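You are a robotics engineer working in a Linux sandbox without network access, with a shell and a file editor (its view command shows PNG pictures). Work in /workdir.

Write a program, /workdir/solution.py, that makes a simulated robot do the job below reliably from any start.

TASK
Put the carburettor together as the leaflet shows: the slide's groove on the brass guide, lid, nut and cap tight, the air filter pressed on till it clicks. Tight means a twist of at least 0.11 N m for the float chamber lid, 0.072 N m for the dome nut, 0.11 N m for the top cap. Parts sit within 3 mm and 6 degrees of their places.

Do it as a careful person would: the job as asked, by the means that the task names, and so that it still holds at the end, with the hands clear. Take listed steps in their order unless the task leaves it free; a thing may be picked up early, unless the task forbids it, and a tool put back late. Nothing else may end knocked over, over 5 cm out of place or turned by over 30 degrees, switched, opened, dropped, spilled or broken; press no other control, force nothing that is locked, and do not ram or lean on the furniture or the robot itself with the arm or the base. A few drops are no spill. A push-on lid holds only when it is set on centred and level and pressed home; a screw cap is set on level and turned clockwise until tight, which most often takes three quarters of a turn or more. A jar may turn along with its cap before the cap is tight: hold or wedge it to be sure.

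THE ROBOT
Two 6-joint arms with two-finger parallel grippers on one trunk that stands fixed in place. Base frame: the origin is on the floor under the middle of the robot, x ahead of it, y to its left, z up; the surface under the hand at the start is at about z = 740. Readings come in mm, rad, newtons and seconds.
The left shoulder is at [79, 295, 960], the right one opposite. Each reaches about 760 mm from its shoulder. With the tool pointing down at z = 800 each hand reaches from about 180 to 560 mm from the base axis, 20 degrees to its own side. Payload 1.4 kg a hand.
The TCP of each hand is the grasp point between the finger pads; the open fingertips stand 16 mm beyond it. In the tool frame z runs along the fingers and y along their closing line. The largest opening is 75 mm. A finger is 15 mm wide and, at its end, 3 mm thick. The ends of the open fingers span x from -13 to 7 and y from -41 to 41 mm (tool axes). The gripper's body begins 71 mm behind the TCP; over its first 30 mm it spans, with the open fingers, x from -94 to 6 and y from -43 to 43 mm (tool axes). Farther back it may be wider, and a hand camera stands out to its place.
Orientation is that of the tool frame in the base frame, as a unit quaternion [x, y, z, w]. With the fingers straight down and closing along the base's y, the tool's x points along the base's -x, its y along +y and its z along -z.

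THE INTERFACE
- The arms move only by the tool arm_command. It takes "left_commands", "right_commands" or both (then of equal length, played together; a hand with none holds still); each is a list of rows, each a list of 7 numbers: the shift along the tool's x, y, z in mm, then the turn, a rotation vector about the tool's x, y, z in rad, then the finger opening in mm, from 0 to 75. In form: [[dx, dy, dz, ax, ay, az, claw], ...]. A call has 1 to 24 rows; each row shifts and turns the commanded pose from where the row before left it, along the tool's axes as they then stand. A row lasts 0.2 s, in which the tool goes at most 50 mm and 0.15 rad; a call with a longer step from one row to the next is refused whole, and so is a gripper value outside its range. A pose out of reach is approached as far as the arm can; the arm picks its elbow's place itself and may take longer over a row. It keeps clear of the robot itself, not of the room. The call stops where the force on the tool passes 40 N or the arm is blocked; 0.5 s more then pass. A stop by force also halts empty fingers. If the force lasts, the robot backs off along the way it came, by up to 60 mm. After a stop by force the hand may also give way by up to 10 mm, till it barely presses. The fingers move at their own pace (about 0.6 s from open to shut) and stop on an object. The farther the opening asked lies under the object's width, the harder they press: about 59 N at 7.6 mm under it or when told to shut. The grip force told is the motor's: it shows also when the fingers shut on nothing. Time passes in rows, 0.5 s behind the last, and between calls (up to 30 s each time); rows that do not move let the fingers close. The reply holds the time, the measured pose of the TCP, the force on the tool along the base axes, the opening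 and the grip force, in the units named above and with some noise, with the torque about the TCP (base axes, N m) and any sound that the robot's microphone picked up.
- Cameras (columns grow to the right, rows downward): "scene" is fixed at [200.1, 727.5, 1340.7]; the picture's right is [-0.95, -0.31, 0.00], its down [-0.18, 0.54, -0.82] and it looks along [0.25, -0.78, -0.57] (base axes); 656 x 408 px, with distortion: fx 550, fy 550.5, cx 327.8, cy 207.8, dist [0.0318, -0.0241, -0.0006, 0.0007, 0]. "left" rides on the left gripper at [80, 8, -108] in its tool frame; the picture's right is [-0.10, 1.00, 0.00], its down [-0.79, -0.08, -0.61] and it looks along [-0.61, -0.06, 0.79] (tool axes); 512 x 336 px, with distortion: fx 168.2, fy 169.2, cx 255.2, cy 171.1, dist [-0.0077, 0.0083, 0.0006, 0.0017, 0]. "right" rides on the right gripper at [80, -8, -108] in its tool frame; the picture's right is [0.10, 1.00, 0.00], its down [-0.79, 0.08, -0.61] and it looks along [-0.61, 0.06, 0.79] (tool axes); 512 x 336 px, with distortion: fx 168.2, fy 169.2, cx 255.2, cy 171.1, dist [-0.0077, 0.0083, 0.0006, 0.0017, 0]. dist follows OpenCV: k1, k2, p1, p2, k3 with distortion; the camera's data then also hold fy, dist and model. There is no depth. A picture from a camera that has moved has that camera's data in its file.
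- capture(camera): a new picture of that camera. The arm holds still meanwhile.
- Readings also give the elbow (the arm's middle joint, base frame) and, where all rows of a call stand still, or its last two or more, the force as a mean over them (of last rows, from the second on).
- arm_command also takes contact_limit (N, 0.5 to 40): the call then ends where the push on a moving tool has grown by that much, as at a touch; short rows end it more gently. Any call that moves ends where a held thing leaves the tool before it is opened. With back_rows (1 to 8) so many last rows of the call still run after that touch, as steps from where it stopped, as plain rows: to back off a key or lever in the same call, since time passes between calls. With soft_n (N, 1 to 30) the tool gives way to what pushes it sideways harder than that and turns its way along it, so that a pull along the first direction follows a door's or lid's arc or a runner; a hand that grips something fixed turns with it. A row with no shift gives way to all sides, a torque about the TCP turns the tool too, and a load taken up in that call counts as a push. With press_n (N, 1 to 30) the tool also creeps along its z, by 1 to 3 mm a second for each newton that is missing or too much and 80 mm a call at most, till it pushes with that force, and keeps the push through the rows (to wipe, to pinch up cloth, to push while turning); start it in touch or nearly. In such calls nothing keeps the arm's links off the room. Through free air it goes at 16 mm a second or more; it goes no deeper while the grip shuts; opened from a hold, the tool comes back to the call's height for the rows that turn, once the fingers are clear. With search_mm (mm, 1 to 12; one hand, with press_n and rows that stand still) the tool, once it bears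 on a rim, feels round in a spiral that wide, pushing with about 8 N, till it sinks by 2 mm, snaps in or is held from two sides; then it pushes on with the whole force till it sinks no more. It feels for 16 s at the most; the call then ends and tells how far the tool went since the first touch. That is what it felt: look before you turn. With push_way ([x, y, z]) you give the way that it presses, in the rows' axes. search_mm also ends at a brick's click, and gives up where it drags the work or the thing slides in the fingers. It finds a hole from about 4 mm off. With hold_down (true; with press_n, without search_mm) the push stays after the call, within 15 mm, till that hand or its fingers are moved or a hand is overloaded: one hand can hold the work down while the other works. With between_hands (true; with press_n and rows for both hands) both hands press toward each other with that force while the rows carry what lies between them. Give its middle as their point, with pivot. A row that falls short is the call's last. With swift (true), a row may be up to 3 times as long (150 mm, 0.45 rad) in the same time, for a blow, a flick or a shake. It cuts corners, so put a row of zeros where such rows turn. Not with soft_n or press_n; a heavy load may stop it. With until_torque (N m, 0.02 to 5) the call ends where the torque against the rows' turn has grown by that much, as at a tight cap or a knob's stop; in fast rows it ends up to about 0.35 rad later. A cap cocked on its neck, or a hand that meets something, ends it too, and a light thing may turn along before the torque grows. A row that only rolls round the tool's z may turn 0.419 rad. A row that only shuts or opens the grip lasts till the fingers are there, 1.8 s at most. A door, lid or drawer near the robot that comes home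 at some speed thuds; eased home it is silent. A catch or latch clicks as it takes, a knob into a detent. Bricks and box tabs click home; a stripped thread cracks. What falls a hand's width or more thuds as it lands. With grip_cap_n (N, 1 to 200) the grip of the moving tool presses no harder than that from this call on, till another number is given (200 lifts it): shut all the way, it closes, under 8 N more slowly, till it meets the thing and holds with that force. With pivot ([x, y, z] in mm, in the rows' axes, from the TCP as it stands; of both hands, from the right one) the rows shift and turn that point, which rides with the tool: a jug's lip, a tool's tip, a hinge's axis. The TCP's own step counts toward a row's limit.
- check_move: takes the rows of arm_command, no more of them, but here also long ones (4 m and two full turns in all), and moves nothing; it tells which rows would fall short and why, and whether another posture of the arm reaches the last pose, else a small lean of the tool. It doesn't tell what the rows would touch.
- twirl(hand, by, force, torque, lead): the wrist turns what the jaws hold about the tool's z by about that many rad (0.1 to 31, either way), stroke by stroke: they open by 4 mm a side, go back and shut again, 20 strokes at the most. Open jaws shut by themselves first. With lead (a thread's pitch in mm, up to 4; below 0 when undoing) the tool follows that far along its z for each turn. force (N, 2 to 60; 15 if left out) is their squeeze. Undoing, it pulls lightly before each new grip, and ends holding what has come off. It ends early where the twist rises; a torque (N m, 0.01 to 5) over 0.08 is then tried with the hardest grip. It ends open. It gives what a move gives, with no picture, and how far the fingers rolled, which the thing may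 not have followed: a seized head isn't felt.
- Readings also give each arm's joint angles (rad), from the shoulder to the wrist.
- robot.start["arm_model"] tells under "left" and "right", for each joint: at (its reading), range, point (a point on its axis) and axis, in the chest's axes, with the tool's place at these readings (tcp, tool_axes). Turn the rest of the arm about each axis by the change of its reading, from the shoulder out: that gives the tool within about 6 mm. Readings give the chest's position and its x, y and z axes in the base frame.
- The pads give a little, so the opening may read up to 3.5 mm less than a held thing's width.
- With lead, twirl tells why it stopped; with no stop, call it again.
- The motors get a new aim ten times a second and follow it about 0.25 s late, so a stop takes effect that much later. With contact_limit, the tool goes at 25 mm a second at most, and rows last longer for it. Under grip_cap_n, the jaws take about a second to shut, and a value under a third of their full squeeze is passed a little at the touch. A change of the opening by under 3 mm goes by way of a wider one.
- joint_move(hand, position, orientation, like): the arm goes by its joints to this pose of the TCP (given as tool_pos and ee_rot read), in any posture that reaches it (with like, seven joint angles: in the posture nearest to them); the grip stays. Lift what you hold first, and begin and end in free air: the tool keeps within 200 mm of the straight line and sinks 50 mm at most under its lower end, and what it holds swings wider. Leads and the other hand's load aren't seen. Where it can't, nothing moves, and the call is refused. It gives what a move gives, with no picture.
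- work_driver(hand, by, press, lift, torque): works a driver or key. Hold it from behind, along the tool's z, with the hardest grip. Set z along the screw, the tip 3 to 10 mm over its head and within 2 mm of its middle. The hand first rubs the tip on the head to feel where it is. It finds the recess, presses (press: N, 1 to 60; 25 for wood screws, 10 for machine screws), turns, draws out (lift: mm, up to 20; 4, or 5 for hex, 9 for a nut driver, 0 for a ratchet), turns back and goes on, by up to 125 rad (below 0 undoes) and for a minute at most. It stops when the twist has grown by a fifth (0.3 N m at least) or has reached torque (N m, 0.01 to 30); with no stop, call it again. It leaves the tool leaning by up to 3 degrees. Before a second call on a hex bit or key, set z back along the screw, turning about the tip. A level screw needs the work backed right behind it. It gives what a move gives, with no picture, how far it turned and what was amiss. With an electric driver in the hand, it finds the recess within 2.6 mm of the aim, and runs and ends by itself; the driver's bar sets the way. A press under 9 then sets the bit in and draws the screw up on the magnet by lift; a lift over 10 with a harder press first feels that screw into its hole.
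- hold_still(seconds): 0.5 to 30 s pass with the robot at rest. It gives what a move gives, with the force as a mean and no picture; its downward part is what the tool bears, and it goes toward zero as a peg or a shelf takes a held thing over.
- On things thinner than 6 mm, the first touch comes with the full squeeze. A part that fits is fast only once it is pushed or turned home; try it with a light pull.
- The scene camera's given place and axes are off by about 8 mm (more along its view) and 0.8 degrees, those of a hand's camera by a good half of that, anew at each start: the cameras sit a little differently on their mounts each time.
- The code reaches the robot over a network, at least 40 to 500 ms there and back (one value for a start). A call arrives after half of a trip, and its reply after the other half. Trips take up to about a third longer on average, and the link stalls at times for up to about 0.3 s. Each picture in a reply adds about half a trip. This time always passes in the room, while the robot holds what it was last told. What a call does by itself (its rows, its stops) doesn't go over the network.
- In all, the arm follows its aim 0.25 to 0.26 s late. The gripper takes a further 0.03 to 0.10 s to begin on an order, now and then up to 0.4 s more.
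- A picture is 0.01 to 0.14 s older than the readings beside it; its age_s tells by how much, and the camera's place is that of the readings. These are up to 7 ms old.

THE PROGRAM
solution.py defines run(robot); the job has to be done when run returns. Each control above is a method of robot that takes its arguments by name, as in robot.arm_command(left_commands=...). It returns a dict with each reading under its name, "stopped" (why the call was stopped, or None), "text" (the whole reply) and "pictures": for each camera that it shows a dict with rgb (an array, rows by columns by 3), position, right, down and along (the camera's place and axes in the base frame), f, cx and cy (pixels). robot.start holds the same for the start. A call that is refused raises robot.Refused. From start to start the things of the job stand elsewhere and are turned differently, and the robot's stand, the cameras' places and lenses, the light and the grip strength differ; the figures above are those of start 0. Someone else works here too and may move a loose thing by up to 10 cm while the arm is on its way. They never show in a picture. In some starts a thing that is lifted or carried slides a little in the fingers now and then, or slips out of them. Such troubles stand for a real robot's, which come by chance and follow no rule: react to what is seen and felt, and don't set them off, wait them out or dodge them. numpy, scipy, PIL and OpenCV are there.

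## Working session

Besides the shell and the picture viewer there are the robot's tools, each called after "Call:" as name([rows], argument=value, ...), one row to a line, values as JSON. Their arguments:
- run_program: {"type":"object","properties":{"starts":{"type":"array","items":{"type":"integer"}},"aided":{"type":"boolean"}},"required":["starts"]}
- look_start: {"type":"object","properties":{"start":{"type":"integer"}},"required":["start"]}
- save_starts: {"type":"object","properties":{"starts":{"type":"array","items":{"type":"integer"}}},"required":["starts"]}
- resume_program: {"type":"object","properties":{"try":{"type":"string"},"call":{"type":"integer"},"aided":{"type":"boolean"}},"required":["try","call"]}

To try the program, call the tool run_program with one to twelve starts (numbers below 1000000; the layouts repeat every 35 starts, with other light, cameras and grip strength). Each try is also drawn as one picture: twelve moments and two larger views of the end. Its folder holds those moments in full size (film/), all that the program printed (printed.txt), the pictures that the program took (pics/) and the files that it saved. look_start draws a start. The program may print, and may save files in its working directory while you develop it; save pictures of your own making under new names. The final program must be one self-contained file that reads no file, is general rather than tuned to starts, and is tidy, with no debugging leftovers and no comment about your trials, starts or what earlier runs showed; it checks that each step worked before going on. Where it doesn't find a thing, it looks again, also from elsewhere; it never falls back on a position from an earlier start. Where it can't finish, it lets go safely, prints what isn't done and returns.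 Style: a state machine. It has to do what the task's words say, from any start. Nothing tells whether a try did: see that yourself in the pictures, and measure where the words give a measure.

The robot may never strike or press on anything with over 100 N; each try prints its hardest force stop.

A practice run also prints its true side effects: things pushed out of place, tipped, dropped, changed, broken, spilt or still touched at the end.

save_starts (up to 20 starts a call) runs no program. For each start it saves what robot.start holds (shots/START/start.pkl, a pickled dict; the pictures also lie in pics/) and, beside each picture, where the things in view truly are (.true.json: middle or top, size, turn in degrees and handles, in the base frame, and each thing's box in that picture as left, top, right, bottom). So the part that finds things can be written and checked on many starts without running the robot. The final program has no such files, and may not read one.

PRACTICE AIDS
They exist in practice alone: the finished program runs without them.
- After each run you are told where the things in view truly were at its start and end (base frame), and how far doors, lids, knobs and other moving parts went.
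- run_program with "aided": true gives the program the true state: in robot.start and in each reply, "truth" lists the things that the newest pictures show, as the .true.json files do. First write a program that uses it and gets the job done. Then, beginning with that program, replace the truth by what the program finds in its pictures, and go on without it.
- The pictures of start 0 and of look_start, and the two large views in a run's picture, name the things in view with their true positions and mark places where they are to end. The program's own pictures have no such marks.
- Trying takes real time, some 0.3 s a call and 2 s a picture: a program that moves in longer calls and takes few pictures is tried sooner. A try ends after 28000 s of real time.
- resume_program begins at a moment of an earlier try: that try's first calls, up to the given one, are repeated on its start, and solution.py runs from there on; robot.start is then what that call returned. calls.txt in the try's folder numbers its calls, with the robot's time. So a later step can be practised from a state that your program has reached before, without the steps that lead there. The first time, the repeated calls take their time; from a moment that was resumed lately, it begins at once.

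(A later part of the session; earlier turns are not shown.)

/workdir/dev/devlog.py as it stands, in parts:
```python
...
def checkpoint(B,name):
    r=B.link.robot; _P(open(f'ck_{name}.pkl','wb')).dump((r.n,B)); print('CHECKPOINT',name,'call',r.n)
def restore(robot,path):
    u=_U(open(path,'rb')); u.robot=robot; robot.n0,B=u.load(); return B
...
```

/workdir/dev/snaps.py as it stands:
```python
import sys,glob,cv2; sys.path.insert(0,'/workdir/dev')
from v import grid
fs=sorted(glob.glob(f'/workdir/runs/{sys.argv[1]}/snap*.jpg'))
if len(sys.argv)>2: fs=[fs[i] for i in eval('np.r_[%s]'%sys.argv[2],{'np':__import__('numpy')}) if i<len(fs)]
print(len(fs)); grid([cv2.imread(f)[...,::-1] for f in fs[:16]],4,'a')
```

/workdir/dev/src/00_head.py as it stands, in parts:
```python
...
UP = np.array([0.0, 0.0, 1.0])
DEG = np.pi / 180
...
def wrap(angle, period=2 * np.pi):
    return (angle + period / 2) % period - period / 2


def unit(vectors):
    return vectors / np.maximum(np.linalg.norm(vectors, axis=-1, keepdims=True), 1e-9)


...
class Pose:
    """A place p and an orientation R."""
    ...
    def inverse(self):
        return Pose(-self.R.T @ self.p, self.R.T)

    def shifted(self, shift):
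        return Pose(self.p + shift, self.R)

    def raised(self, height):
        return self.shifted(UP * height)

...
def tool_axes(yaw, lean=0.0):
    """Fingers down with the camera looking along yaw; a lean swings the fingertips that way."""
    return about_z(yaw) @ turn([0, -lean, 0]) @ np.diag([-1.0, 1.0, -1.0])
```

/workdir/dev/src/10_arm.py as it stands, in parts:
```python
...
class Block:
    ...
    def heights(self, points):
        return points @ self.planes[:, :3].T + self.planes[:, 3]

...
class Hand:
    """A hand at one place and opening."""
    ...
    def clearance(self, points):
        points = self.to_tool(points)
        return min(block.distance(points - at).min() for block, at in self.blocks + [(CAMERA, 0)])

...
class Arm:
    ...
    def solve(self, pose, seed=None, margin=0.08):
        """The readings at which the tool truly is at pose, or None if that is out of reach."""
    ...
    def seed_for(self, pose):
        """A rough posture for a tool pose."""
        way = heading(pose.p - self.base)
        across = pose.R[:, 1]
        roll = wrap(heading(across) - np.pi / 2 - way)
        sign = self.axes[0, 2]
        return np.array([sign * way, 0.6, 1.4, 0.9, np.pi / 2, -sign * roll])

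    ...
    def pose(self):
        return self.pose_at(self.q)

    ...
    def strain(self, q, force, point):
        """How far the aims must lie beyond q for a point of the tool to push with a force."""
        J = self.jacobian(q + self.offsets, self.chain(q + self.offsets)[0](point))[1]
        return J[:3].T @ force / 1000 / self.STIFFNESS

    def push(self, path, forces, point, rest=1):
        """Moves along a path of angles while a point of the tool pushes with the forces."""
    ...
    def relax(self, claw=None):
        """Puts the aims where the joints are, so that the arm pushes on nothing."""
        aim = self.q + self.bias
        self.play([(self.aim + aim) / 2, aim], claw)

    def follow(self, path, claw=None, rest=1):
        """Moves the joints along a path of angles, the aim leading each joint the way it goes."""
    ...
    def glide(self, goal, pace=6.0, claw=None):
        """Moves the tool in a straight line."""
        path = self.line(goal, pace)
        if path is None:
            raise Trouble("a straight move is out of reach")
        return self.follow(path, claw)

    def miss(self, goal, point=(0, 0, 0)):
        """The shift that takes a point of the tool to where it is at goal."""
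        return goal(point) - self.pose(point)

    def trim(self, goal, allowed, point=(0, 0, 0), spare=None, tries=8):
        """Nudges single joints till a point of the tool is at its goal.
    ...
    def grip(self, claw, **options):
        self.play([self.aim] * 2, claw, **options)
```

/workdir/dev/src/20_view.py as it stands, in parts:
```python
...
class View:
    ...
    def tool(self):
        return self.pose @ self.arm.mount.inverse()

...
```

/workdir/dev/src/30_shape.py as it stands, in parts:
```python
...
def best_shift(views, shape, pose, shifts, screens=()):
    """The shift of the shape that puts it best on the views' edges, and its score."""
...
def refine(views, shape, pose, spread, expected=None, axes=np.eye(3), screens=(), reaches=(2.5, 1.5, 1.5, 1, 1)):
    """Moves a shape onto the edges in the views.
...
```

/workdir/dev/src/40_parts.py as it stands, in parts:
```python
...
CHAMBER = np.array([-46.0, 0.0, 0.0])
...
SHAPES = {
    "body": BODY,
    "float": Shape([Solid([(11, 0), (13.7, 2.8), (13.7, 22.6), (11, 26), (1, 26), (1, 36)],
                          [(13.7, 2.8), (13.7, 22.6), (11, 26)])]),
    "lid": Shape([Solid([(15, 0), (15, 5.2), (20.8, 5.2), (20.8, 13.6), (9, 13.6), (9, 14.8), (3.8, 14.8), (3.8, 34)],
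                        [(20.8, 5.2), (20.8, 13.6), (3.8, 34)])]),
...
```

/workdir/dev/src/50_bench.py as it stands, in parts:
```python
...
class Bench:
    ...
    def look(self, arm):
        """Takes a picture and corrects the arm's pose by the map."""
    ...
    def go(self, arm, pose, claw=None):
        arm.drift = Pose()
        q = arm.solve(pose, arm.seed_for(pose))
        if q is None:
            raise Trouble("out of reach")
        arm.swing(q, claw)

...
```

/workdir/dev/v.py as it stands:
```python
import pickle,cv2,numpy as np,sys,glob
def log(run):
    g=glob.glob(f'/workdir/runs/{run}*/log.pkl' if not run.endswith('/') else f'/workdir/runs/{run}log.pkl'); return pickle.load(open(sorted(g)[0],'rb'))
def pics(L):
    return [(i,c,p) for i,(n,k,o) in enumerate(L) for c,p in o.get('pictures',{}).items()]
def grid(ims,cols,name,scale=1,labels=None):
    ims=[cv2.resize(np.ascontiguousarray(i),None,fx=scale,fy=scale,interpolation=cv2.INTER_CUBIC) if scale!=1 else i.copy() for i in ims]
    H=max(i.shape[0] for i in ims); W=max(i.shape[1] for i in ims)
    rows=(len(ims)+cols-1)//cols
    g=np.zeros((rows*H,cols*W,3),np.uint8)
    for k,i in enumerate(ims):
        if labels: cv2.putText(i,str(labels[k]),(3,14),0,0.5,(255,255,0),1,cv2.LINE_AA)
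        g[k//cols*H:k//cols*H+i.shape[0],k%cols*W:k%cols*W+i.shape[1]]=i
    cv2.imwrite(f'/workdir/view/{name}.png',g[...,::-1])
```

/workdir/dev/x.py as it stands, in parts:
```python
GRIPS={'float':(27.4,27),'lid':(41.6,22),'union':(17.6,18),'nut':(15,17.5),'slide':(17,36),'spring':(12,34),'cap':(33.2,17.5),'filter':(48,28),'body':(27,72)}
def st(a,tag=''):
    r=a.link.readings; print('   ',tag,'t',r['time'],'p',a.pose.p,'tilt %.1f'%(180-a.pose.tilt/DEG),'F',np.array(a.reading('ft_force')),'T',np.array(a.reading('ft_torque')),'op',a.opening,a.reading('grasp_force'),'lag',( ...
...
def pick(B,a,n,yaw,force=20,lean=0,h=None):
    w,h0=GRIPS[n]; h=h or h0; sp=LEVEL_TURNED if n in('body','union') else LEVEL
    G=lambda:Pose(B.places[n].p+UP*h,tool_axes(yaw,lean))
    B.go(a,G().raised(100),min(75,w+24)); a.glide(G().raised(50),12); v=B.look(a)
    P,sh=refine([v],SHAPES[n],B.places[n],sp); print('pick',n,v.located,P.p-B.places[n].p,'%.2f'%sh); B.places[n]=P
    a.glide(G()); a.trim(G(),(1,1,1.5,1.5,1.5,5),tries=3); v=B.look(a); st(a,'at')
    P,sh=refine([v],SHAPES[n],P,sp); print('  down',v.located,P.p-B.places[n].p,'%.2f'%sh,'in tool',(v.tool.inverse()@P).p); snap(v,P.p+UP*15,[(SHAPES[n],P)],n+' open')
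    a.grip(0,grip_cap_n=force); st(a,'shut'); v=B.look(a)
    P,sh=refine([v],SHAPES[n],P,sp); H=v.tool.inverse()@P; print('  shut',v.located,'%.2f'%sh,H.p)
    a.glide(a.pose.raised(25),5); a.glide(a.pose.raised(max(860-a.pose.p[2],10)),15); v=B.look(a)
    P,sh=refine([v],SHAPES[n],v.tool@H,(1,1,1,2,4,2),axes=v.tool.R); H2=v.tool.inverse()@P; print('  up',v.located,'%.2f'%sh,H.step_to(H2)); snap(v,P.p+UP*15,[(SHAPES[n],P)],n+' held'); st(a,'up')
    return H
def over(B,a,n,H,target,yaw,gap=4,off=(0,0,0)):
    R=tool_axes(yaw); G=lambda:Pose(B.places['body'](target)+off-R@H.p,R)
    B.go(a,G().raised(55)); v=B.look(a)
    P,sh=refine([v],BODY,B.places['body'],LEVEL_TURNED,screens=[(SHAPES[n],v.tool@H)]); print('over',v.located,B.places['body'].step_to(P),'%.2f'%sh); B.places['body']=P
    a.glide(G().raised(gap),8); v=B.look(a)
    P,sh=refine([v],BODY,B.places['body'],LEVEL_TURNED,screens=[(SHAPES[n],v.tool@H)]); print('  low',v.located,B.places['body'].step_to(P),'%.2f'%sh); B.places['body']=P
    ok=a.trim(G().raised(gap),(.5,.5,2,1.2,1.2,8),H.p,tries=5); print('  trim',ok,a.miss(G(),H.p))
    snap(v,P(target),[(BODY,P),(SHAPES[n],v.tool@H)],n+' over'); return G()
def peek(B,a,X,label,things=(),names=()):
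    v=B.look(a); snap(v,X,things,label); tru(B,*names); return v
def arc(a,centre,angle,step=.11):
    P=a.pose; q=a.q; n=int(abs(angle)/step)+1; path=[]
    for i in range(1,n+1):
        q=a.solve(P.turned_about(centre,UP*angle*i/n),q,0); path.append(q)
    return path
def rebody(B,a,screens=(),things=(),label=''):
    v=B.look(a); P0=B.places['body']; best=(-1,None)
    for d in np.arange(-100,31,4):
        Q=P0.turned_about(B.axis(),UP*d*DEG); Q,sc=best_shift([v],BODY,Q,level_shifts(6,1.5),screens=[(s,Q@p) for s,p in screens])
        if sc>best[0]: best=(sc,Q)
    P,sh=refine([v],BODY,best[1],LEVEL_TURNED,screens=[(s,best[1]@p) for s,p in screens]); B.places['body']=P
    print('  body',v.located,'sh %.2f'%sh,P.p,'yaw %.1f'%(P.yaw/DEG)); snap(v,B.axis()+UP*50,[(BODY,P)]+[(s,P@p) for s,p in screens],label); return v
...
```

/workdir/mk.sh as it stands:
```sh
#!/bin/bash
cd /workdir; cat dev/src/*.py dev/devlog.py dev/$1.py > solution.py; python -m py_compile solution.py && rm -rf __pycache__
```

Call:
resume_program(try="015_start0", call=211, aided=true)

```text
start 0: the program ran to its end; ended at 478 s after 31 calls; force stops 0; side effects: none; picture: runs/016_start0/film.png
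truly, at the start (base frame, mm): carburettor body middle [416.0, 129.0, 778.0], turned 180.0 degrees; brass float middle [384.0, -61.0, 758.0], turned 13.0 degrees; fuel union middle [295.0, 170.0, 745.0], turned 158.0 degrees; throttle slide middle [287.0, -36.0, 757.0], turned 119.0 degrees; slide spring middle [496.0, -111.0, 755.0], turned -169.0 degrees; float chamber lid middle [266.0, 62.0, 757.0], turned 159.0 degrees; dome nut middle [509.0, 177.0, 748.0], turned 75.0 degrees; top cap middle [523.0, -29.0, 754.0], turned -26.0 degrees; air filter middle [431.0, 10.0, 754.0], turned -180.0 degrees; sprocket middle [525.0, 390.0, 761.0], turned -70.0 degrees; wheel hub middle [525.0, 555.0, 768.0], turned -90.0 degrees
truly, at the end (base frame, mm): carburettor body middle [468.0, 140.0, 778.0], turned 7.0 degrees; fuel union middle [437.0, 129.0, 807.0], turned 36.0 degrees; throttle slide middle [287.0, -36.0, 757.0], turned 119.0 degrees; slide spring middle [496.0, -111.0, 755.0], turned -169.0 degrees; float chamber lid middle [443.0, 132.0, 802.0], turned 63.0 degrees; dome nut middle [509.0, 177.0, 748.0], turned 75.0 degrees; top cap middle [523.0, -29.0, 754.0], turned -26.0 degrees; air filter middle [431.0, 10.0, 754.0], turned -180.0 degrees; sprocket middle [525.0, 390.0, 761.0], turned -70.0 degrees; carburettor leaflet middle [753.0, 73.0, 873.0], turned -86.0 degrees; wheel hub middle [525.0, 555.0, 768.0], turned -90.0 degrees
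6.892777686688231 158.72993463115583
pick union 222 [ 0.05 -0.14  0.  ] 0.71
    at t 439.8 p [294.21 172.51 756.5 ] tilt 0.5 F [-0.9  2.2  4.9] T [-0.21  0.07 -0.07] op 41.4 0.0 lag [  7.  23.   2. -10.  27.  11.]
  down 139 [ 0.3  -0.08  0.  ] 0.81 in tool [-0.89 -0.03 16.51]
    shut t 442.8 p [295.04 170.81 756.2 ] tilt 0.4 F [1.2 0.8 5.4] T [-0.1   0.06  0.01] op 16.3 17.1 lag [ 6. 22.  1. -3. 30.  7.]
  shut 182 0.75 [-1.29 -0.49 16.49]
  up 287 0.63 [-0.09 -0.05  0.31  0.18 -1.61  0.07]
    up t 447.2 p [298.18 170.14 861.85] tilt 1.3 F [ 0.6  1.5 -4.3] T [-0.16 -0.04 -0.02] op 16.3 16.1 lag [ 10. -22. -28.  26.  26.  11.]
turn -150.5948305660019
over 239 [-0.21 -0.1   0.    0.    0.   -2.75] 0.39
  low 250 [0.15 0.13 0.   0.   0.   0.52] 0.39
  trim True [-0.3   0.45 -3.81]
CHECKPOINT unionover call 232
    d-3 t 467.9 p [449.51 133.89 834.92] tilt 0.3 F [-1.2 -0.9  3.5] T [0.16 0.02 0.04] op 16.3 16.6 lag [-16.  35.   2. -15. -19.  -8.]
    d-8 t 469.5 p [449.07 134.02 827.6 ] tilt 0.2 F [ 1.1 -1.1  4. ] T [ 0.18  0.09 -0.08] op 16.3 16.6 lag [-17.  34.   0. -11. -19.   8.]
    d-14 t 471.2 p [449.14 134.25 820.76] tilt 0.1 F [-3.1  0.   3. ] T [0.17 0.01 0.05] op 16.3 16.8 lag [-16.  33.  -1.  -7. -19. -17.]
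    d-18 t 472.6 p [448.31 134.55 817.76] tilt 0.2 F [-3.3 -0.3  4.9] T [0.13 0.03 0.05] op 16.3 17.3 lag [-16.  32.   4. -16. -18. -17.]
      TRUE carburettor body [466.0, 141.0, 778.0] 6.0 0 [740.0, 816.0]
      TRUE fuel union [434.0, 131.0, 807.0] 36.0 0 [801.0, 812.0]
      TRUE float chamber lid [441.0, 135.0, 802.0] 62.0 0 [785.0, 819.0]
      TRUE carburettor body [468.0, 140.0, 778.0] 7.0 0 [740.0, 816.0]
      TRUE fuel union [437.0, 129.0, 807.0] 36.0 0 [801.0, 812.0]
      TRUE float chamber lid [443.0, 132.0, 802.0] 63.0 0 [785.0, 819.0]
      TRUE carburettor body [468.0, 140.0, 778.0] 7.0 0 [740.0, 816.0]
      TRUE fuel union [437.0, 129.0, 807.0] 36.0 0 [801.0, 812.0]
      TRUE float chamber lid [443.0, 132.0, 802.0] 63.0 0 [785.0, 819.0]
CHECKPOINT union call 242
calls 242 pics 9 real 72 s cpu 3
```

```bash
cd /workdir; python dev/snaps.py 016_start0
```

```text
6
```

View /workdir/view/a.png

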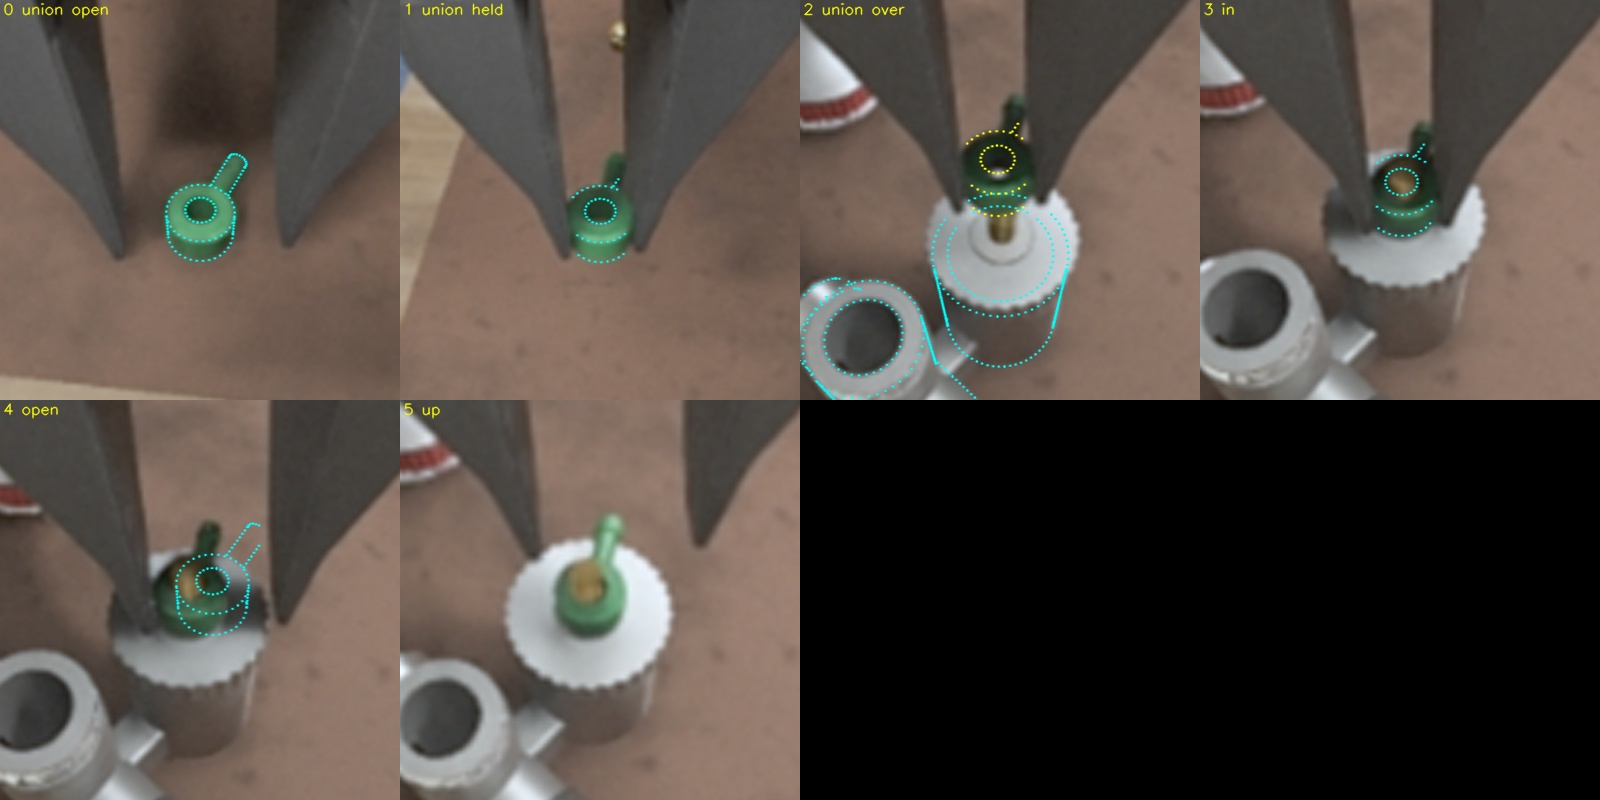

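```bash
cd /workdir/dev; cat t9.py; cat > t11.py <<'E'
from off import *
L=log(sys.argv[1]+'/'); side=sys.argv[2]; lo,hi=map(int,sys.argv[3:5])
for i,(n,k,o) in enumerate(L):
    if lo<=i<hi and side+'_tool_pos' in o:
        print(i,n,len(k.get(side+'_commands',[])),o['time'],o[side+'_tool_pos'],(np.array(o[side+'_joint angles'])[[0,1,3,4,5,6]]*1000).round(),o[side+'_ft_force'],o[side+'_opening'])
E
python t11.py 016_start0 left 19 32
```

```text
exec(open('/workdir/dev/off.py').read())
def track(L):
    link=Link(FakeRobot(L)); arms={s:Arm(link,s) for s in('left','right')}; out={s:[] for s in arms}
    for i,(n,k,o) in enumerate(L):
        if 'left_tool_pos' in o: link.readings=o
        if n=='arm_command':
            for s,a in arms.items():
                if s+'_commands' in k:
                    P=a.chain(a.aim)[0]; A=[]
                    for r in k[s+'_commands']:
                        P=P@Pose(r[:3],turn(r[3:6])); a.aim=a.invert(P,a.aim); A.append(a.aim)
                    out[s].append((i,np.array(A),a.motors,o['time'],o))
    return out
if __name__=='__main__':
  np.set_printoptions(precision=0)
  for run in('008_start9/',):
    D=track(log(run))
    for s in('right',):
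        for (_,A0,q0,t0,_),(i,A,q,t,o) in zip(D[s],D[s][1:]):
            f=lambda x:' '.join('%5.0f'%v for v in x*1000)
            print(i,len(A),'%4.1f'%(t-t0),'| first',f(A[0]-q0),'| dq',f(q-q0),'| lag',f(A[-1]-q))
19 arm_command 7 462.3 [444.7, 136.9, 839.0] [  511.   682.  1478.  1042.  1585. -1716.] [1.5, 1.2, 2.5] 16.3
20 arm_command 7 464.2 [444.3, 137.3, 838.5] [  511.   684.  1478.  1042.  1587. -1709.] [0.4, 2.1, 2.9] 16.3
21 arm_command 7 466.2 [445.1, 137.2, 838.0] [  513.   684.  1480.  1038.  1592. -1717.] [0.2, 0.6, 2.8] 16.3
22 arm_command 5 467.9 [446.6, 139.4, 833.6] [  503.   693.  1484.  1028.  1581. -1723.] [-1.2, -0.9, 3.5] 16.3
23 arm_command 5 469.5 [446.1, 139.6, 826.3] [  503.   703.  1494.  1007.  1581. -1714.] [1.1, -1.1, 4.0] 16.3
24 arm_command 5 471.2 [446.1, 139.9, 819.5] [  503.   714.  1504.   986.  1581. -1716.] [-3.1, 0.0, 3.0] 16.3
25 arm_command 4 472.6 [445.2, 140.2, 816.6] [  501.   721.  1504.   984.  1580. -1716.] [-3.3, -0.3, 4.9] 16.3
27 arm_command 2 473.9 [445.0, 138.8, 817.0] [  506.   719.  1506.   984.  1583. -1716.] [1.2, 0.3, 0.4] 16.3
28 arm_command 2 475.1 [443.2, 139.8, 817.3] [  506.   721.  1504.   993.  1583. -1714.] [-2.4, 1.7, 0.5] 30.0
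30 arm_command 7 477.4 [443.1, 140.4, 855.0] [  504.   670.  1433.  1121.  1583. -1716.] [-0.7, -0.4, -4.7] 30.4
```

```bash
cd /workdir/dev; cat >> x.py <<'E'
def skin(shape):
    out=[]
    for s in shape.solids:
        for i in range(len(s.radii)-1):
            for t in np.linspace(0,1,int(np.hypot(s.radii[i+1]-s.radii[i],s.heights[i+1]-s.heights[i])/4)+2):
                r=s.radii[i]+t*(s.radii[i+1]-s.radii[i]); h=s.heights[i]+t*(s.heights[i+1]-s.heights[i]); a=np.linspace(0,2*np.pi,int(1.6*r)+3)
                out.append(s.at(np.c_[r*np.cos(a),r*np.sin(a),0*a+h]))
    return np.vstack(out)
def best_yaw(B,a,n,yaws,op,skip=()):
    w,h=GRIPS[n]; pts=np.vstack([P(skin(SHAPES[m])) for m,P in B.places.items() if m!=n and m not in skip]); out=[]
    for y in yaws:
        G=Pose(B.places[n].p+UP*h,tool_axes(y*DEG))
        if a.solve(G,a.seed_for(G)) is not None: out.append((round(min(Hand(G.raised(d),op).clearance(pts) for d in(0,10,20,40)),1),y))
    print(n,'yaws',out); return max(out)[1]*DEG
def turns(B,a,n,at,z,y0,y1,forces,w,grip=40,first=True,things=(),names=()):
    B.axis=lambda:B.places["body"](at*[1,1,0])
    for F in forces:
        c=B.axis(); S=Pose(c+UP*z,tool_axes(y0))
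        if not first:
            a.follow(arc(a,c,(S.yaw-a.pose.yaw+.5)%(2*np.pi)-.5,.125)); a.trim(S,(1,1,1.5,1.5,1.5,4),tries=3); m=a.miss(S); a.relax(); a.grip(0,grip_cap_n=grip); print('  miss',m,'op',a.opening,end=' ')
        first=False; q=a.q; pt=a.pose.inverse()(c+UP*at[2]); f=-UP*F
        path=[q]*3+arc(a,c,y1-y0); a.push(path,[f/3,2*f/3]+[f]*(len(path)-2),pt)
        print('F',F,'z %.1f op %.1f'%(a.pose.p[2],a.opening),'lag beyond strain',((a.aim-a.q-a.strain(a.q,f,pt))*1000).round()); a.relax()
        a.grip(w+14); rebody(B,a,things,label=n); tru(B,n,'body',*names)
    del B.axis
def tru(B,*names):
    print('      TRUE',' | '.join('%s %s %.0f t%.0f z%.0f'%(t['name'].split()[-1],t['centre'][:2],t['yaw'],t['tilt'],t['foot_top_z'][0]) for t in B.link.robot.log[-1][2].get('truth',[]) or [] if t['name'].split()[-1] in names))
E
cat > e8.py <<'E'
exec(open('/workdir/dev/x.py').read())
def main(robot):
    B=restore(robot,'/workdir/runs/016_start0/ck_union.pkl'); L,R=B.arms
    L.glide(L.pose.raised(40),10)
    for n in('float','lid','union'): B.places.pop(n)
    y=best_yaw(B,L,'nut',range(75-240,100,30),34)
    GRIPS['nut']=(10,17.5)
    H=pick(B,L,'nut',y,force=30)
    G=over(B,L,'nut',H,CHAMBER+[0,0,79],40*DEG)
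    checkpoint(B,'nutover')
    for d in (-5,-3,-3):
        L.glide(L.pose.raised(d),3); st(L,'d%d'%d)
    peek(B,L,B.places['body'](CHAMBER+[0,0,75]),'in',[(SHAPES['nut'],L.pose@H)],['nut','union','body','lid'])
    th=[(SHAPES['lid'],Pose(CHAMBER+[0,0,45]))]
    turns(B,L,'nut',CHAMBER+[0,0,75],73+17.5,40*DEG,-80*DEG,[8]*5,16,things=th,names=['union','lid'])
    checkpoint(B,'nut')
E
../mk.sh e8
```

```text
(no output)
```

Call:
resume_program(try="016_start0", call=242, aided=true)

```text
start 0: the program ran to its end; ended at 479 s after 1 calls; force stops 0; side effects: none; picture: runs/017_start0/film.png
truly, at the start (base frame, mm): carburettor body middle [416.0, 129.0, 778.0], turned 180.0 degrees; brass float middle [384.0, -61.0, 758.0], turned 13.0 degrees; fuel union middle [295.0, 170.0, 745.0], turned 158.0 degrees; throttle slide middle [287.0, -36.0, 757.0], turned 119.0 degrees; slide spring middle [496.0, -111.0, 755.0], turned -169.0 degrees; float chamber lid middle [266.0, 62.0, 757.0], turned 159.0 degrees; dome nut middle [509.0, 177.0, 748.0], turned 75.0 degrees; top cap middle [523.0, -29.0, 754.0], turned -26.0 degrees; air filter middle [431.0, 10.0, 754.0], turned -180.0 degrees; sprocket middle [525.0, 390.0, 761.0], turned -70.0 degrees; wheel hub middle [525.0, 555.0, 768.0], turned -90.0 degrees
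truly, at the end (base frame, mm): carburettor body middle [468.0, 140.0, 778.0], turned 7.0 degrees; fuel union middle [437.0, 129.0, 807.0], turned 36.0 degrees; throttle slide middle [287.0, -36.0, 757.0], turned 119.0 degrees; slide spring middle [496.0, -111.0, 755.0], turned -169.0 degrees; float chamber lid middle [443.0, 132.0, 802.0], turned 63.0 degrees; dome nut middle [509.0, 177.0, 748.0], turned 75.0 degrees; top cap middle [523.0, -29.0, 754.0], turned -26.0 degrees; air filter middle [431.0, 10.0, 754.0], turned -180.0 degrees; sprocket middle [525.0, 390.0, 761.0], turned -70.0 degrees; carburettor leaflet middle [753.0, 73.0, 873.0], turned -86.0 degrees; wheel hub middle [525.0, 555.0, 768.0], turned -90.0 degrees
nut yaws [(np.float64(-9.2), -105), (np.float64(-10.3), -75), (np.float64(-9.4), -45), (np.float64(-5.3), -15), (np.float64(2.5), 15), (np.float64(7.0), 45), (np.float64(0.9), 75)]
Traceback (most recent call last):
  File "solution.py", line 1061, in run
    try: main(robot)
         ~~~~^^^^^^^
  File "solution.py", line 1071, in main
    H=pick(B,L,'nut',y,force=30)
  File "<string>", line 10, in pick
  File "solution.py", line 983, in go
    raise Trouble("out of reach")
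<run_path>.Trouble: out of reach
calls 243 pics 0 real 2 s cpu 0
```

```bash
cd /workdir/dev; python - <<'E'
s=open('x.py').read()
s=s.replace("B.go(a,G().raised(100),min(75,w+24)); a.glide(G().raised(50),12); v=B.look(a)",
"""back=unit((a.base-G().p)*[1,1,0]); k=next(k for k in range(0,100,5) if a.solve(G().raised(100).shifted(k*back),a.seed_for(G())) is not None)
    B.go(a,G().raised(100).shifted(k*back),min(75,w+24)); a.glide(G().raised(50),12); v=B.look(a)""")
open('x.py','w').write(s)
E
../mk.sh e8
```

```text
(no output)
```

Call:
resume_program(try="016_start0", call=242, aided=true)

```text
start 0: the program ran to its end; ended at 602 s after 63 calls; force stops 0; side effects: none; picture: runs/018_start0/film.png
truly, at the start (base frame, mm): carburettor body middle [416.0, 129.0, 778.0], turned 180.0 degrees; brass float middle [384.0, -61.0, 758.0], turned 13.0 degrees; fuel union middle [295.0, 170.0, 745.0], turned 158.0 degrees; throttle slide middle [287.0, -36.0, 757.0], turned 119.0 degrees; slide spring middle [496.0, -111.0, 755.0], turned -169.0 degrees; float chamber lid middle [266.0, 62.0, 757.0], turned 159.0 degrees; dome nut middle [509.0, 177.0, 748.0], turned 75.0 degrees; top cap middle [523.0, -29.0, 754.0], turned -26.0 degrees; air filter middle [431.0, 10.0, 754.0], turned -180.0 degrees; sprocket middle [525.0, 390.0, 761.0], turned -70.0 degrees; wheel hub middle [525.0, 555.0, 768.0], turned -90.0 degrees
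truly, at the end (base frame, mm): carburettor body middle [438.0, 106.0, 778.0], turned -99.0 degrees; fuel union middle [435.0, 139.0, 807.0], turned -71.0 degrees; throttle slide middle [287.0, -36.0, 757.0], turned 119.0 degrees; float chamber lid middle [438.0, 132.0, 802.0], turned -43.0 degrees; dome nut middle [443.0, 48.0, 748.0], turned 80.0 degrees; top cap middle [523.0, -29.0, 754.0], turned -26.0 degrees; air filter middle [429.0, 5.0, 754.0], turned -173.0 degrees; sprocket middle [525.0, 390.0, 761.0], turned -70.0 degrees; carburettor leaflet middle [753.0, 73.0, 873.0], turned -86.0 degrees; wheel hub middle [525.0, 555.0, 768.0], turned -90.0 degrees
 26.8 lag [  6.  41. -14.  -4.  31. -14.]
  shut 99 0.17 [ 3.11 -1.1  16.61]
  up 156 0.00 [ 0.22 -0.32  0.12 -0.07 -0.11  0.  ]
    up t 506.8 p [507.8  175.87 844.81] tilt 1.8 F [-8.1  2.3 -1.9] T [-0.14 -0.07  0.06] op 15.2 26.5 lag [  7.  34. -71.  52.  23. -11.]
over 264 [ 2.26 -1.24  0.    0.    0.    3.38] 0.47
  low 226 [ 0.51 -0.27  0.    0.    0.   -1.26] 0.44
  trim True [-0.05  0.5  -2.74]
CHECKPOINT nutover call 264
    d-5 t 521.8 p [452.19 134.2  836.01] tilt 0.0 F [-2.3  0.8  4.4] T [-0.06  0.12 -0.04] op 15.2 27.0 lag [  7.  31.   3. -17.  29.   7.]
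    d-3 t 523.0 p [452.25 133.98 836.02] tilt 0.1 F [-1.6  0.8  4.8] T [-0.04  0.09 -0.02] op 15.2 26.8 lag [  6.  34.   6. -22.  28.   7.]
    d-3 t 524.2 p [452.13 133.82 835.91] tilt 0.0 F [ 1.7 -0.3  6. ] T [-0.02  0.07 -0.04] op 15.2 26.9 lag [  5.  34.   9. -26.  28.   7.]
      TRUE body [468.0, 140.0] 7 t0 z740 | union [437.0, 129.0] 36 t0 z801 | lid [443.0, 132.0] 63 t0 z785 | nut [449.0, 137.0] 74 t0 z819
F 8 z 837.2 op 15.2 lag beyond strain [  9. -24.   3. -18.   3. -24.]
  body 240 sh 0.48 [496.  137.9 740. ] yaw 7.0
      TRUE body [469.0, 140.0] 7 t0 z740 | union [437.0, 129.0] 37 t0 z801 | lid [443.0, 132.0] 63 t0 z785 | nut [443.0, 48.0] 80 t180 z740
  miss [ 0.04  0.58 -0.25] op 6.1 F 8 z 833.2 op 6.1 lag beyond strain [  9. -26.   6. -20.  18. -34.]
  body 253 sh 0.40 [459.28  89.41 740.  ] yaw -74.0
      TRUE body [436.0, 108.0] -108 t0 z740 | union [439.0, 140.0] -80 t0 z801 | lid [440.0, 133.0] -52 t0 z785 | nut [443.0, 48.0] 80 t180 z740
  miss [0.46 0.97 0.78] op 6.1 F 8 z 831.6 op 6.1 lag beyond strain [ 10. -27.   4. -16.   3. -34.]
  body 238 sh 0.29 [444.4   86.46 740.  ] yaw -89.3
      TRUE body [416.0, 149.0] 135 t0 z740 | union [444.0, 132.0] 163 t0 z801 | lid [437.0, 134.0] -170 t0 z785 | nut [443.0, 48.0] 80 t180 z740
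  miss [-0.02  0.1   0.47] op 6.1 F 8 z 832.6 op 6.1 lag beyond strain [  8. -25.  -1.  -6.  -3. -31.]
  body 246 sh 0.28 [444.58  86.29 740.  ] yaw -88.3
      TRUE body [461.0, 143.0] 16 t0 z740 | union [432.0, 127.0] 45 t0 z801 | lid [437.0, 132.0] 72 t0 z785 | nut [443.0, 48.0] 80 t180 z740
  miss [ 0.23 -0.19 -0.06] op 6.1 F 8 z 831.4 op 6.1 lag beyond strain [  8. -32.  11. -13.  -2. -36.]
  body 249 sh 0.55 [436.89  86.78 740.  ] yaw -99.4
      TRUE body [438.0, 106.0] -99 t0 z740 | union [435.0, 139.0] -71 t0 z801 | lid [438.0, 132.0] -43 t0 z785 | nut [443.0, 48.0] 80 t180 z740
CHECKPOINT nut call 305
calls 305 pics 12 real 171 s cpu 5
```

```bash
cd /workdir; head -12 runs/018_start0/printed.txt; python dev/snaps.py 018_start0 0:4
```

```text
nut yaws [(np.float64(-9.2), -105), (np.float64(-10.3), -75), (np.float64(-9.4), -45), (np.float64(-5.3), -15), (np.float64(2.5), 15), (np.float64(7.0), 45), (np.float64(0.9), 75)]
pick nut 133 [-3.24 -2.48  0.  ] 0.17
    at t 500.3 p [513.07 172.24 756.79] tilt 0.6 F [-4.5  1.   4.7] T [-0.07  0.02  0.1 ] op 34.2 0.0 lag [  6.  43. -18.   5.  39. -18.]
  down 102 [-4.1 -3.1  0. ] 0.39 in tool [ 3.45  1.98 16.77]
    shut t 502.4 p [511.55 173.88 756.24] tilt 0.1 F [-8.8  2.7  3.4] T [-0.15 -0.11  0.1 ] op 15.2 26.8 lag [  6.  41. -14.  -4.  31. -14.]
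  shut 99 0.17 [ 3.11 -1.1  16.61]
  up 156 0.00 [ 0.22 -0.32  0.12 -0.07 -0.11  0.  ]
    up t 506.8 p [507.8  175.87 844.81] tilt 1.8 F [-8.1  2.3 -1.9] T [-0.14 -0.07  0.06] op 15.2 26.5 lag [  7.  34. -71.  52.  23. -11.]
over 264 [ 2.26 -1.24  0.    0.    0.    3.38] 0.47
  low 226 [ 0.51 -0.27  0.    0.    0.   -1.26] 0.44
  trim True [-0.05  0.5  -2.74]
CHECKPOINT nutover call 264
4
```

View /workdir/view/a.png

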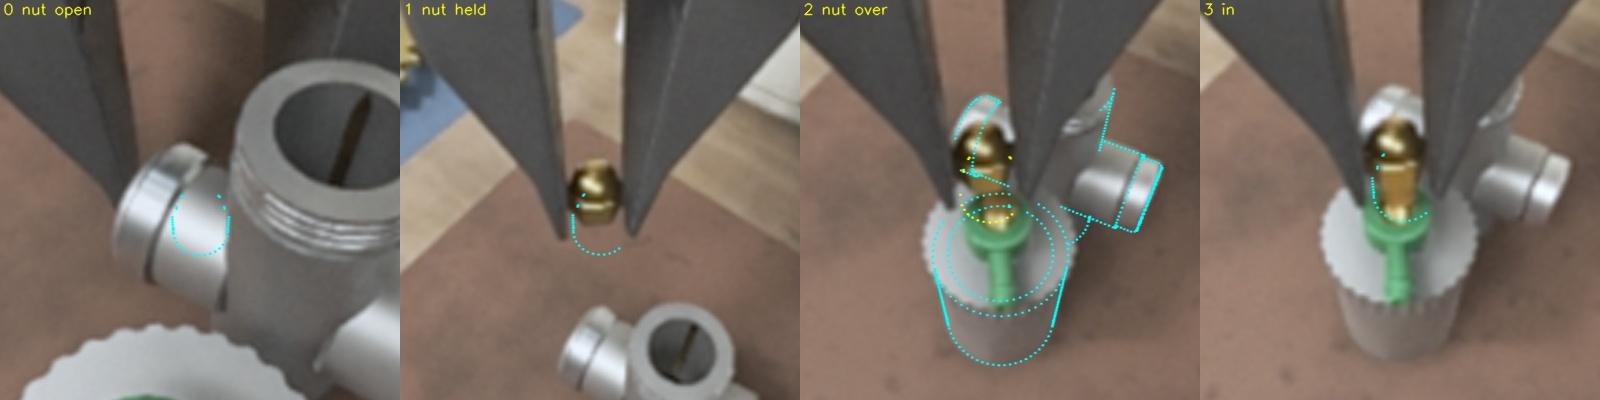

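```bash
cd /workdir/dev; python - <<'E'
s=open('x.py').read()
s=s.replace("    G=lambda:Pose(B.places[n].p+UP*h,tool_axes(yaw,lean))\n","    G=lambda:Pose(B.places[n].p+UP*h,tool_axes(yaw,lean)); sc=[(SHAPES[m],P) for m,P in B.places.items() if m!=n]\n")
s=s.replace("B.places[n],sp); print('pick'","B.places[n],sp,screens=sc); print('pick'").replace("SHAPES[n],P,sp);","SHAPES[n],P,sp,screens=sc);")
s=s.replace("""    a.glide(a.pose.raised(25),5); a.glide(a.pose.raised(max(860-a.pose.p[2],10)),15); v=B.look(a)
    P,sh=refine([v],SHAPES[n],v.tool@H,(1,1,1,2,4,2),axes=v.tool.R)""","""    a.glide(a.pose.raised(25),5); a.glide(a.pose.raised(max(860-a.pose.p[2],10)).shifted(k*back),15); v=B.look(a)
    H.p[1]=0; P,s_=best_shift([v],SHAPES[n],v.tool@H,np.arange(-5,5.1,.5)[:,None]*v.tool.R[:,0])
    P,sh=refine([v],SHAPES[n],P,(3,.3,0,0,0,0),axes=v.tool.R)""").replace("    return H\n","    B.places.pop(n); return H2\n")
s=s.replace("a.seed_for(G())) is not None)","a.seed_for(G()),.2) is not None)")
open('x.py','w').write(s)
s=open('e8.py').read()
s=s.replace("    th=[","    if abs(L.pose.p[2]-H.p[2]-818.5)>9: return\n    th=[").replace("[8]*5","[8]*3")
open('e8.py','w').write(s)
E
../mk.sh e8
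```

```text
(no output)
```

Call:
resume_program(try="016_start0", call=242, aided=true)

```text
start 0: the program ran to its end; ended at 568 s after 48 calls; force stops 0; side effects: none; picture: runs/019_start0/film.png
truly, at the start (base frame, mm): carburettor body middle [416.0, 129.0, 778.0], turned 180.0 degrees; brass float middle [384.0, -61.0, 758.0], turned 13.0 degrees; fuel union middle [295.0, 170.0, 745.0], turned 158.0 degrees; throttle slide middle [287.0, -36.0, 757.0], turned 119.0 degrees; slide spring middle [496.0, -111.0, 755.0], turned -169.0 degrees; float chamber lid middle [266.0, 62.0, 757.0], turned 159.0 degrees; dome nut middle [509.0, 177.0, 748.0], turned 75.0 degrees; top cap middle [523.0, -29.0, 754.0], turned -26.0 degrees; air filter middle [431.0, 10.0, 754.0], turned -180.0 degrees; sprocket middle [525.0, 390.0, 761.0], turned -70.0 degrees; wheel hub middle [525.0, 555.0, 768.0], turned -90.0 degrees
truly, at the end (base frame, mm): carburettor body middle [469.0, 138.0, 778.0], turned 3.0 degrees; fuel union middle [438.0, 129.0, 807.0], turned 38.0 degrees; throttle slide middle [287.0, -36.0, 757.0], turned 119.0 degrees; float chamber lid middle [443.0, 133.0, 802.0], turned 59.0 degrees; dome nut middle [443.0, 133.0, 825.0], turned 71.0 degrees; top cap middle [523.0, -29.0, 754.0], turned -26.0 degrees; air filter middle [431.0, 10.0, 754.0], turned -180.0 degrees; sprocket middle [525.0, 390.0, 761.0], turned -70.0 degrees; carburettor leaflet middle [753.0, 73.0, 873.0], turned -86.0 degrees; wheel hub middle [525.0, 555.0, 768.0], turned -90.0 degrees
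nut yaws [(np.float64(-9.2), -105), (np.float64(-10.3), -75), (np.float64(-9.4), -45), (np.float64(-5.3), -15), (np.float64(2.5), 15), (np.float64(7.0), 45), (np.float64(0.9), 75)]
pick nut 130 [-1.28 -2.45  0.  ] 0.20
    at t 499.4 p [516.29 173.05 756.94] tilt 0.9 F [-0.9  1.   4.1] T [-0.06  0.06  0.09] op 34.2 0.0 lag [  8.  35.  -8.   0.  36. -14.]
  down 93 [0. 0. 0.] 0.00 in tool [-0.25  1.81 16.91]
    shut t 501.4 p [514.16 175.22 756.32] tilt 0.1 F [-7.6  2.8  5. ] T [-0.14 -0.15  0.09] op 15.2 27.0 lag [  8.  32.  -4. -13.  25. -11.]
  shut 100 0.00 [-0.18 -1.86 16.61]
  up 169 0.36 [-2.5  -0.19 -0.   -0.    0.   -0.  ]
    up t 506.0 p [495.66 179.11 861.  ] tilt 0.1 F [-0.2  0.5 -4.4] T [-0.1  -0.08  0.06] op 15.2 26.9 lag [ 10. -28. -45.  35.  25.  -7.]
over 271 [ 2.66 -1.12  0.    0.    0.    3.71] 0.44
  low 234 [-1.15  0.25  0.    0.    0.   -2.7 ] 0.45
  trim True [-0.33 -0.23 -3.62]
CHECKPOINT nutover call 266
    d-5 t 523.1 p [447.66 132.11 835.1 ] tilt 0.7 F [2.1 0.3 5. ] T [ 0.    0.21 -0.06] op 15.2 27.6 lag [ 5. 36. -2. -9. 24.  7.]
    d-3 t 524.2 p [447.71 131.9  834.98] tilt 0.7 F [-1.6  1.7  4.8] T [-0.01  0.17 -0.02] op 15.2 27.6 lag [  4.  35.   7. -21.  23.   7.]
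    d-3 t 525.4 p [447.76 132.03 834.96] tilt 0.7 F [0.5 1.7 6.2] T [ 0.01  0.23 -0.03] op 15.2 28.0 lag [  4.  37.   9. -24.  23.   7.]
      TRUE body [469.0, 139.0] 3 t0 z740 | union [438.0, 129.0] 39 t0 z801 | lid [443.0, 133.0] 59 t0 z785 | nut [443.0, 133.0] 70 t0 z818
F 8 z 835.4 op 15.2 lag beyond strain [  8. -26.  -2. -11.  -4. -22.]
  body 236 sh 0.46 [496.32 135.17 740.  ] yaw 2.4
      TRUE body [469.0, 139.0] 3 t0 z740 | union [438.0, 129.0] 38 t0 z801 | lid [443.0, 133.0] 59 t0 z785 | nut [443.0, 133.0] -50 t0 z818
  miss [-0.19 -0.18 -0.29] op 15.2 F 8 z 832.5 op 15.2 lag beyond strain [  8. -27.   4.  -9.  -6. -22.]
  body 244 sh 0.48 [496.23 135.1  740.  ] yaw 2.6
      TRUE body [469.0, 138.0] 3 t0 z740 | union [438.0, 129.0] 38 t0 z801 | lid [443.0, 133.0] 59 t0 z785 | nut [443.0, 133.0] -169 t0 z817
  miss [-0.24 -0.62 -0.76] op 15.2 F 8 z 832.9 op 15.2 lag beyond strain [  7. -31.  10. -12.  -7. -24.]
  body 247 sh 0.47 [496.31 134.9  740.  ] yaw 2.4
      TRUE body [469.0, 138.0] 3 t0 z740 | union [438.0, 129.0] 38 t0 z801 | lid [443.0, 133.0] 59 t0 z785 | nut [443.0, 133.0] 71 t0 z817
CHECKPOINT nut call 290
calls 290 pics 10 real 109 s cpu 4
```

```bash
cd /workdir; head -9 runs/019_start0/printed.txt; python dev/snaps.py 019_start0
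```

```text
nut yaws [(np.float64(-9.2), -105), (np.float64(-10.3), -75), (np.float64(-9.4), -45), (np.float64(-5.3), -15), (np.float64(2.5), 15), (np.float64(7.0), 45), (np.float64(0.9), 75)]
pick nut 130 [-1.28 -2.45  0.  ] 0.20
    at t 499.4 p [516.29 173.05 756.94] tilt 0.9 F [-0.9  1.   4.1] T [-0.06  0.06  0.09] op 34.2 0.0 lag [  8.  35.  -8.   0.  36. -14.]
  down 93 [0. 0. 0.] 0.00 in tool [-0.25  1.81 16.91]
    shut t 501.4 p [514.16 175.22 756.32] tilt 0.1 F [-7.6  2.8  5. ] T [-0.14 -0.15  0.09] op 15.2 27.0 lag [  8.  32.  -4. -13.  25. -11.]
  shut 100 0.00 [-0.18 -1.86 16.61]
  up 169 0.36 [-2.5  -0.19 -0.   -0.    0.   -0.  ]
    up t 506.0 p [495.66 179.11 861.  ] tilt 0.1 F [-0.2  0.5 -4.4] T [-0.1  -0.08  0.06] op 15.2 26.9 lag [ 10. -28. -45.  35.  25.  -7.]
over 271 [ 2.66 -1.12  0.    0.    0.    3.71] 0.44
7
```

```bash
cd /workdir/dev; cat > e9.py <<'E'
exec(open('/workdir/dev/x.py').read())
def main(robot):
    B=restore(robot,'/workdir/runs/019_start0/ck_nut.pkl'); L,R=B.arms
    th=[(SHAPES['lid'],Pose(CHAMBER+[0,0,45]))]
    for k in range(14):
        y=B.places['body'].yaw
        turns(B,L,'nut',CHAMBER+[0,0,75],74+17.5-min(k*.4,2),70*DEG,-110*DEG,[8],16,things=th,names=['union'],first=False)
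        if abs(wrap(B.places['body'].yaw-y))>10*DEG: break
    checkpoint(B,'nut')
E
../mk.sh e9
```

```text
(no output)
```

Call:
resume_program(try="019_start0", call=290, aided=true)

```text
start 0: the program ran to its end; ended at 701 s after 61 calls; force stops 0; side effects: none; picture: runs/020_start0/film.png
truly, at the start (base frame, mm): carburettor body middle [416.0, 129.0, 778.0], turned 180.0 degrees; brass float middle [384.0, -61.0, 758.0], turned 13.0 degrees; fuel union middle [295.0, 170.0, 745.0], turned 158.0 degrees; throttle slide middle [287.0, -36.0, 757.0], turned 119.0 degrees; slide spring middle [496.0, -111.0, 755.0], turned -169.0 degrees; float chamber lid middle [266.0, 62.0, 757.0], turned 159.0 degrees; dome nut middle [509.0, 177.0, 748.0], turned 75.0 degrees; top cap middle [523.0, -29.0, 754.0], turned -26.0 degrees; air filter middle [431.0, 10.0, 754.0], turned -180.0 degrees; sprocket middle [525.0, 390.0, 761.0], turned -70.0 degrees; wheel hub middle [525.0, 555.0, 768.0], turned -90.0 degrees
truly, at the end (base frame, mm): carburettor body middle [427.0, 109.0, 778.0], turned -120.0 degrees; fuel union middle [440.0, 140.0, 807.0], turned -111.0 degrees; throttle slide middle [287.0, -36.0, 757.0], turned 119.0 degrees; slide spring middle [496.0, -111.0, 755.0], turned -169.0 degrees; float chamber lid middle [437.0, 133.0, 802.0], turned -65.0 degrees; dome nut middle [437.0, 133.0, 822.0], turned 72.0 degrees; top cap middle [523.0, -29.0, 754.0], turned -26.0 degrees; air filter middle [431.0, 10.0, 754.0], turned -180.0 degrees; sprocket middle [525.0, 390.0, 761.0], turned -70.0 degrees; carburettor leaflet middle [753.0, 73.0, 873.0], turned -86.0 degrees; wheel hub middle [525.0, 555.0, 768.0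], turned -90.0 degrees
  miss [0.45 0.13 1.45] op 13.3 F 8 z 830.7 op 13.3 lag beyond strain [ -1. -31.  10. -14.   5. -28.]
  body 235 sh 0.49 [496.17 135.   740.  ] yaw 2.4
      TRUE body [469.0, 138.0] 3 t0 z740 | union [438.0, 129.0] 38 t0 z801 | nut [443.0, 133.0] -108 t0 z817
  miss [-0.16  0.39 -0.18] op 13.3 F 8 z 833.7 op 13.3 lag beyond strain [  4. -28.   5.  -9.   5. -28.]
  body 244 sh 0.49 [496.32 134.76 740.  ] yaw 2.4
      TRUE body [469.0, 138.0] 3 t0 z740 | union [439.0, 129.0] 38 t0 z801 | nut [444.0, 133.0] 72 t0 z816
  miss [-0.02 -0.45 -1.29] op 13.3 F 8 z 833.0 op 13.3 lag beyond strain [  6. -22.  -3.  -6.   1. -23.]
  body 251 sh 0.48 [496.37 134.56 740.  ] yaw 2.1
      TRUE body [469.0, 138.0] 3 t0 z740 | union [439.0, 129.0] 38 t0 z801 | nut [444.0, 133.0] -108 t0 z816
  miss [-0.74 -0.3   1.23] op 12.9 F 8 z 829.7 op 12.9 lag beyond strain [  3. -23.  -3.  -3.  -0. -23.]
  body 241 sh 0.47 [496.45 134.32 740.  ] yaw 2.1
      TRUE body [469.0, 138.0] 3 t0 z740 | union [438.0, 129.0] 38 t0 z801 | nut [444.0, 133.0] 73 t0 z815
  miss [-0.6  -0.59  0.36] op 13.3 F 8 z 831.4 op 13.3 lag beyond strain [  9. -24.  -2.  -8.  -1. -17.]
  body 242 sh 0.49 [496.63 134.04 740.  ] yaw 2.2
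      TRUE body [469.0, 138.0] 2 t0 z740 | union [439.0, 129.0] 38 t0 z801 | nut [444.0, 133.0] -108 t0 z815
  miss [-0.25 -0.52  1.11] op 13.3 F 8 z 829.3 op 12.9 lag beyond strain [ -1. -21.  -2. -25.   6. -32.]
  body 249 sh 0.26 [446.93  87.71 740.  ] yaw -85.9
      TRUE body [427.0, 109.0] -120 t0 z740 | union [440.0, 140.0] -111 t0 z801 | nut [437.0, 133.0] 72 t0 z814
CHECKPOINT nut call 351
calls 351 pics 6 real 139 s cpu 4
```

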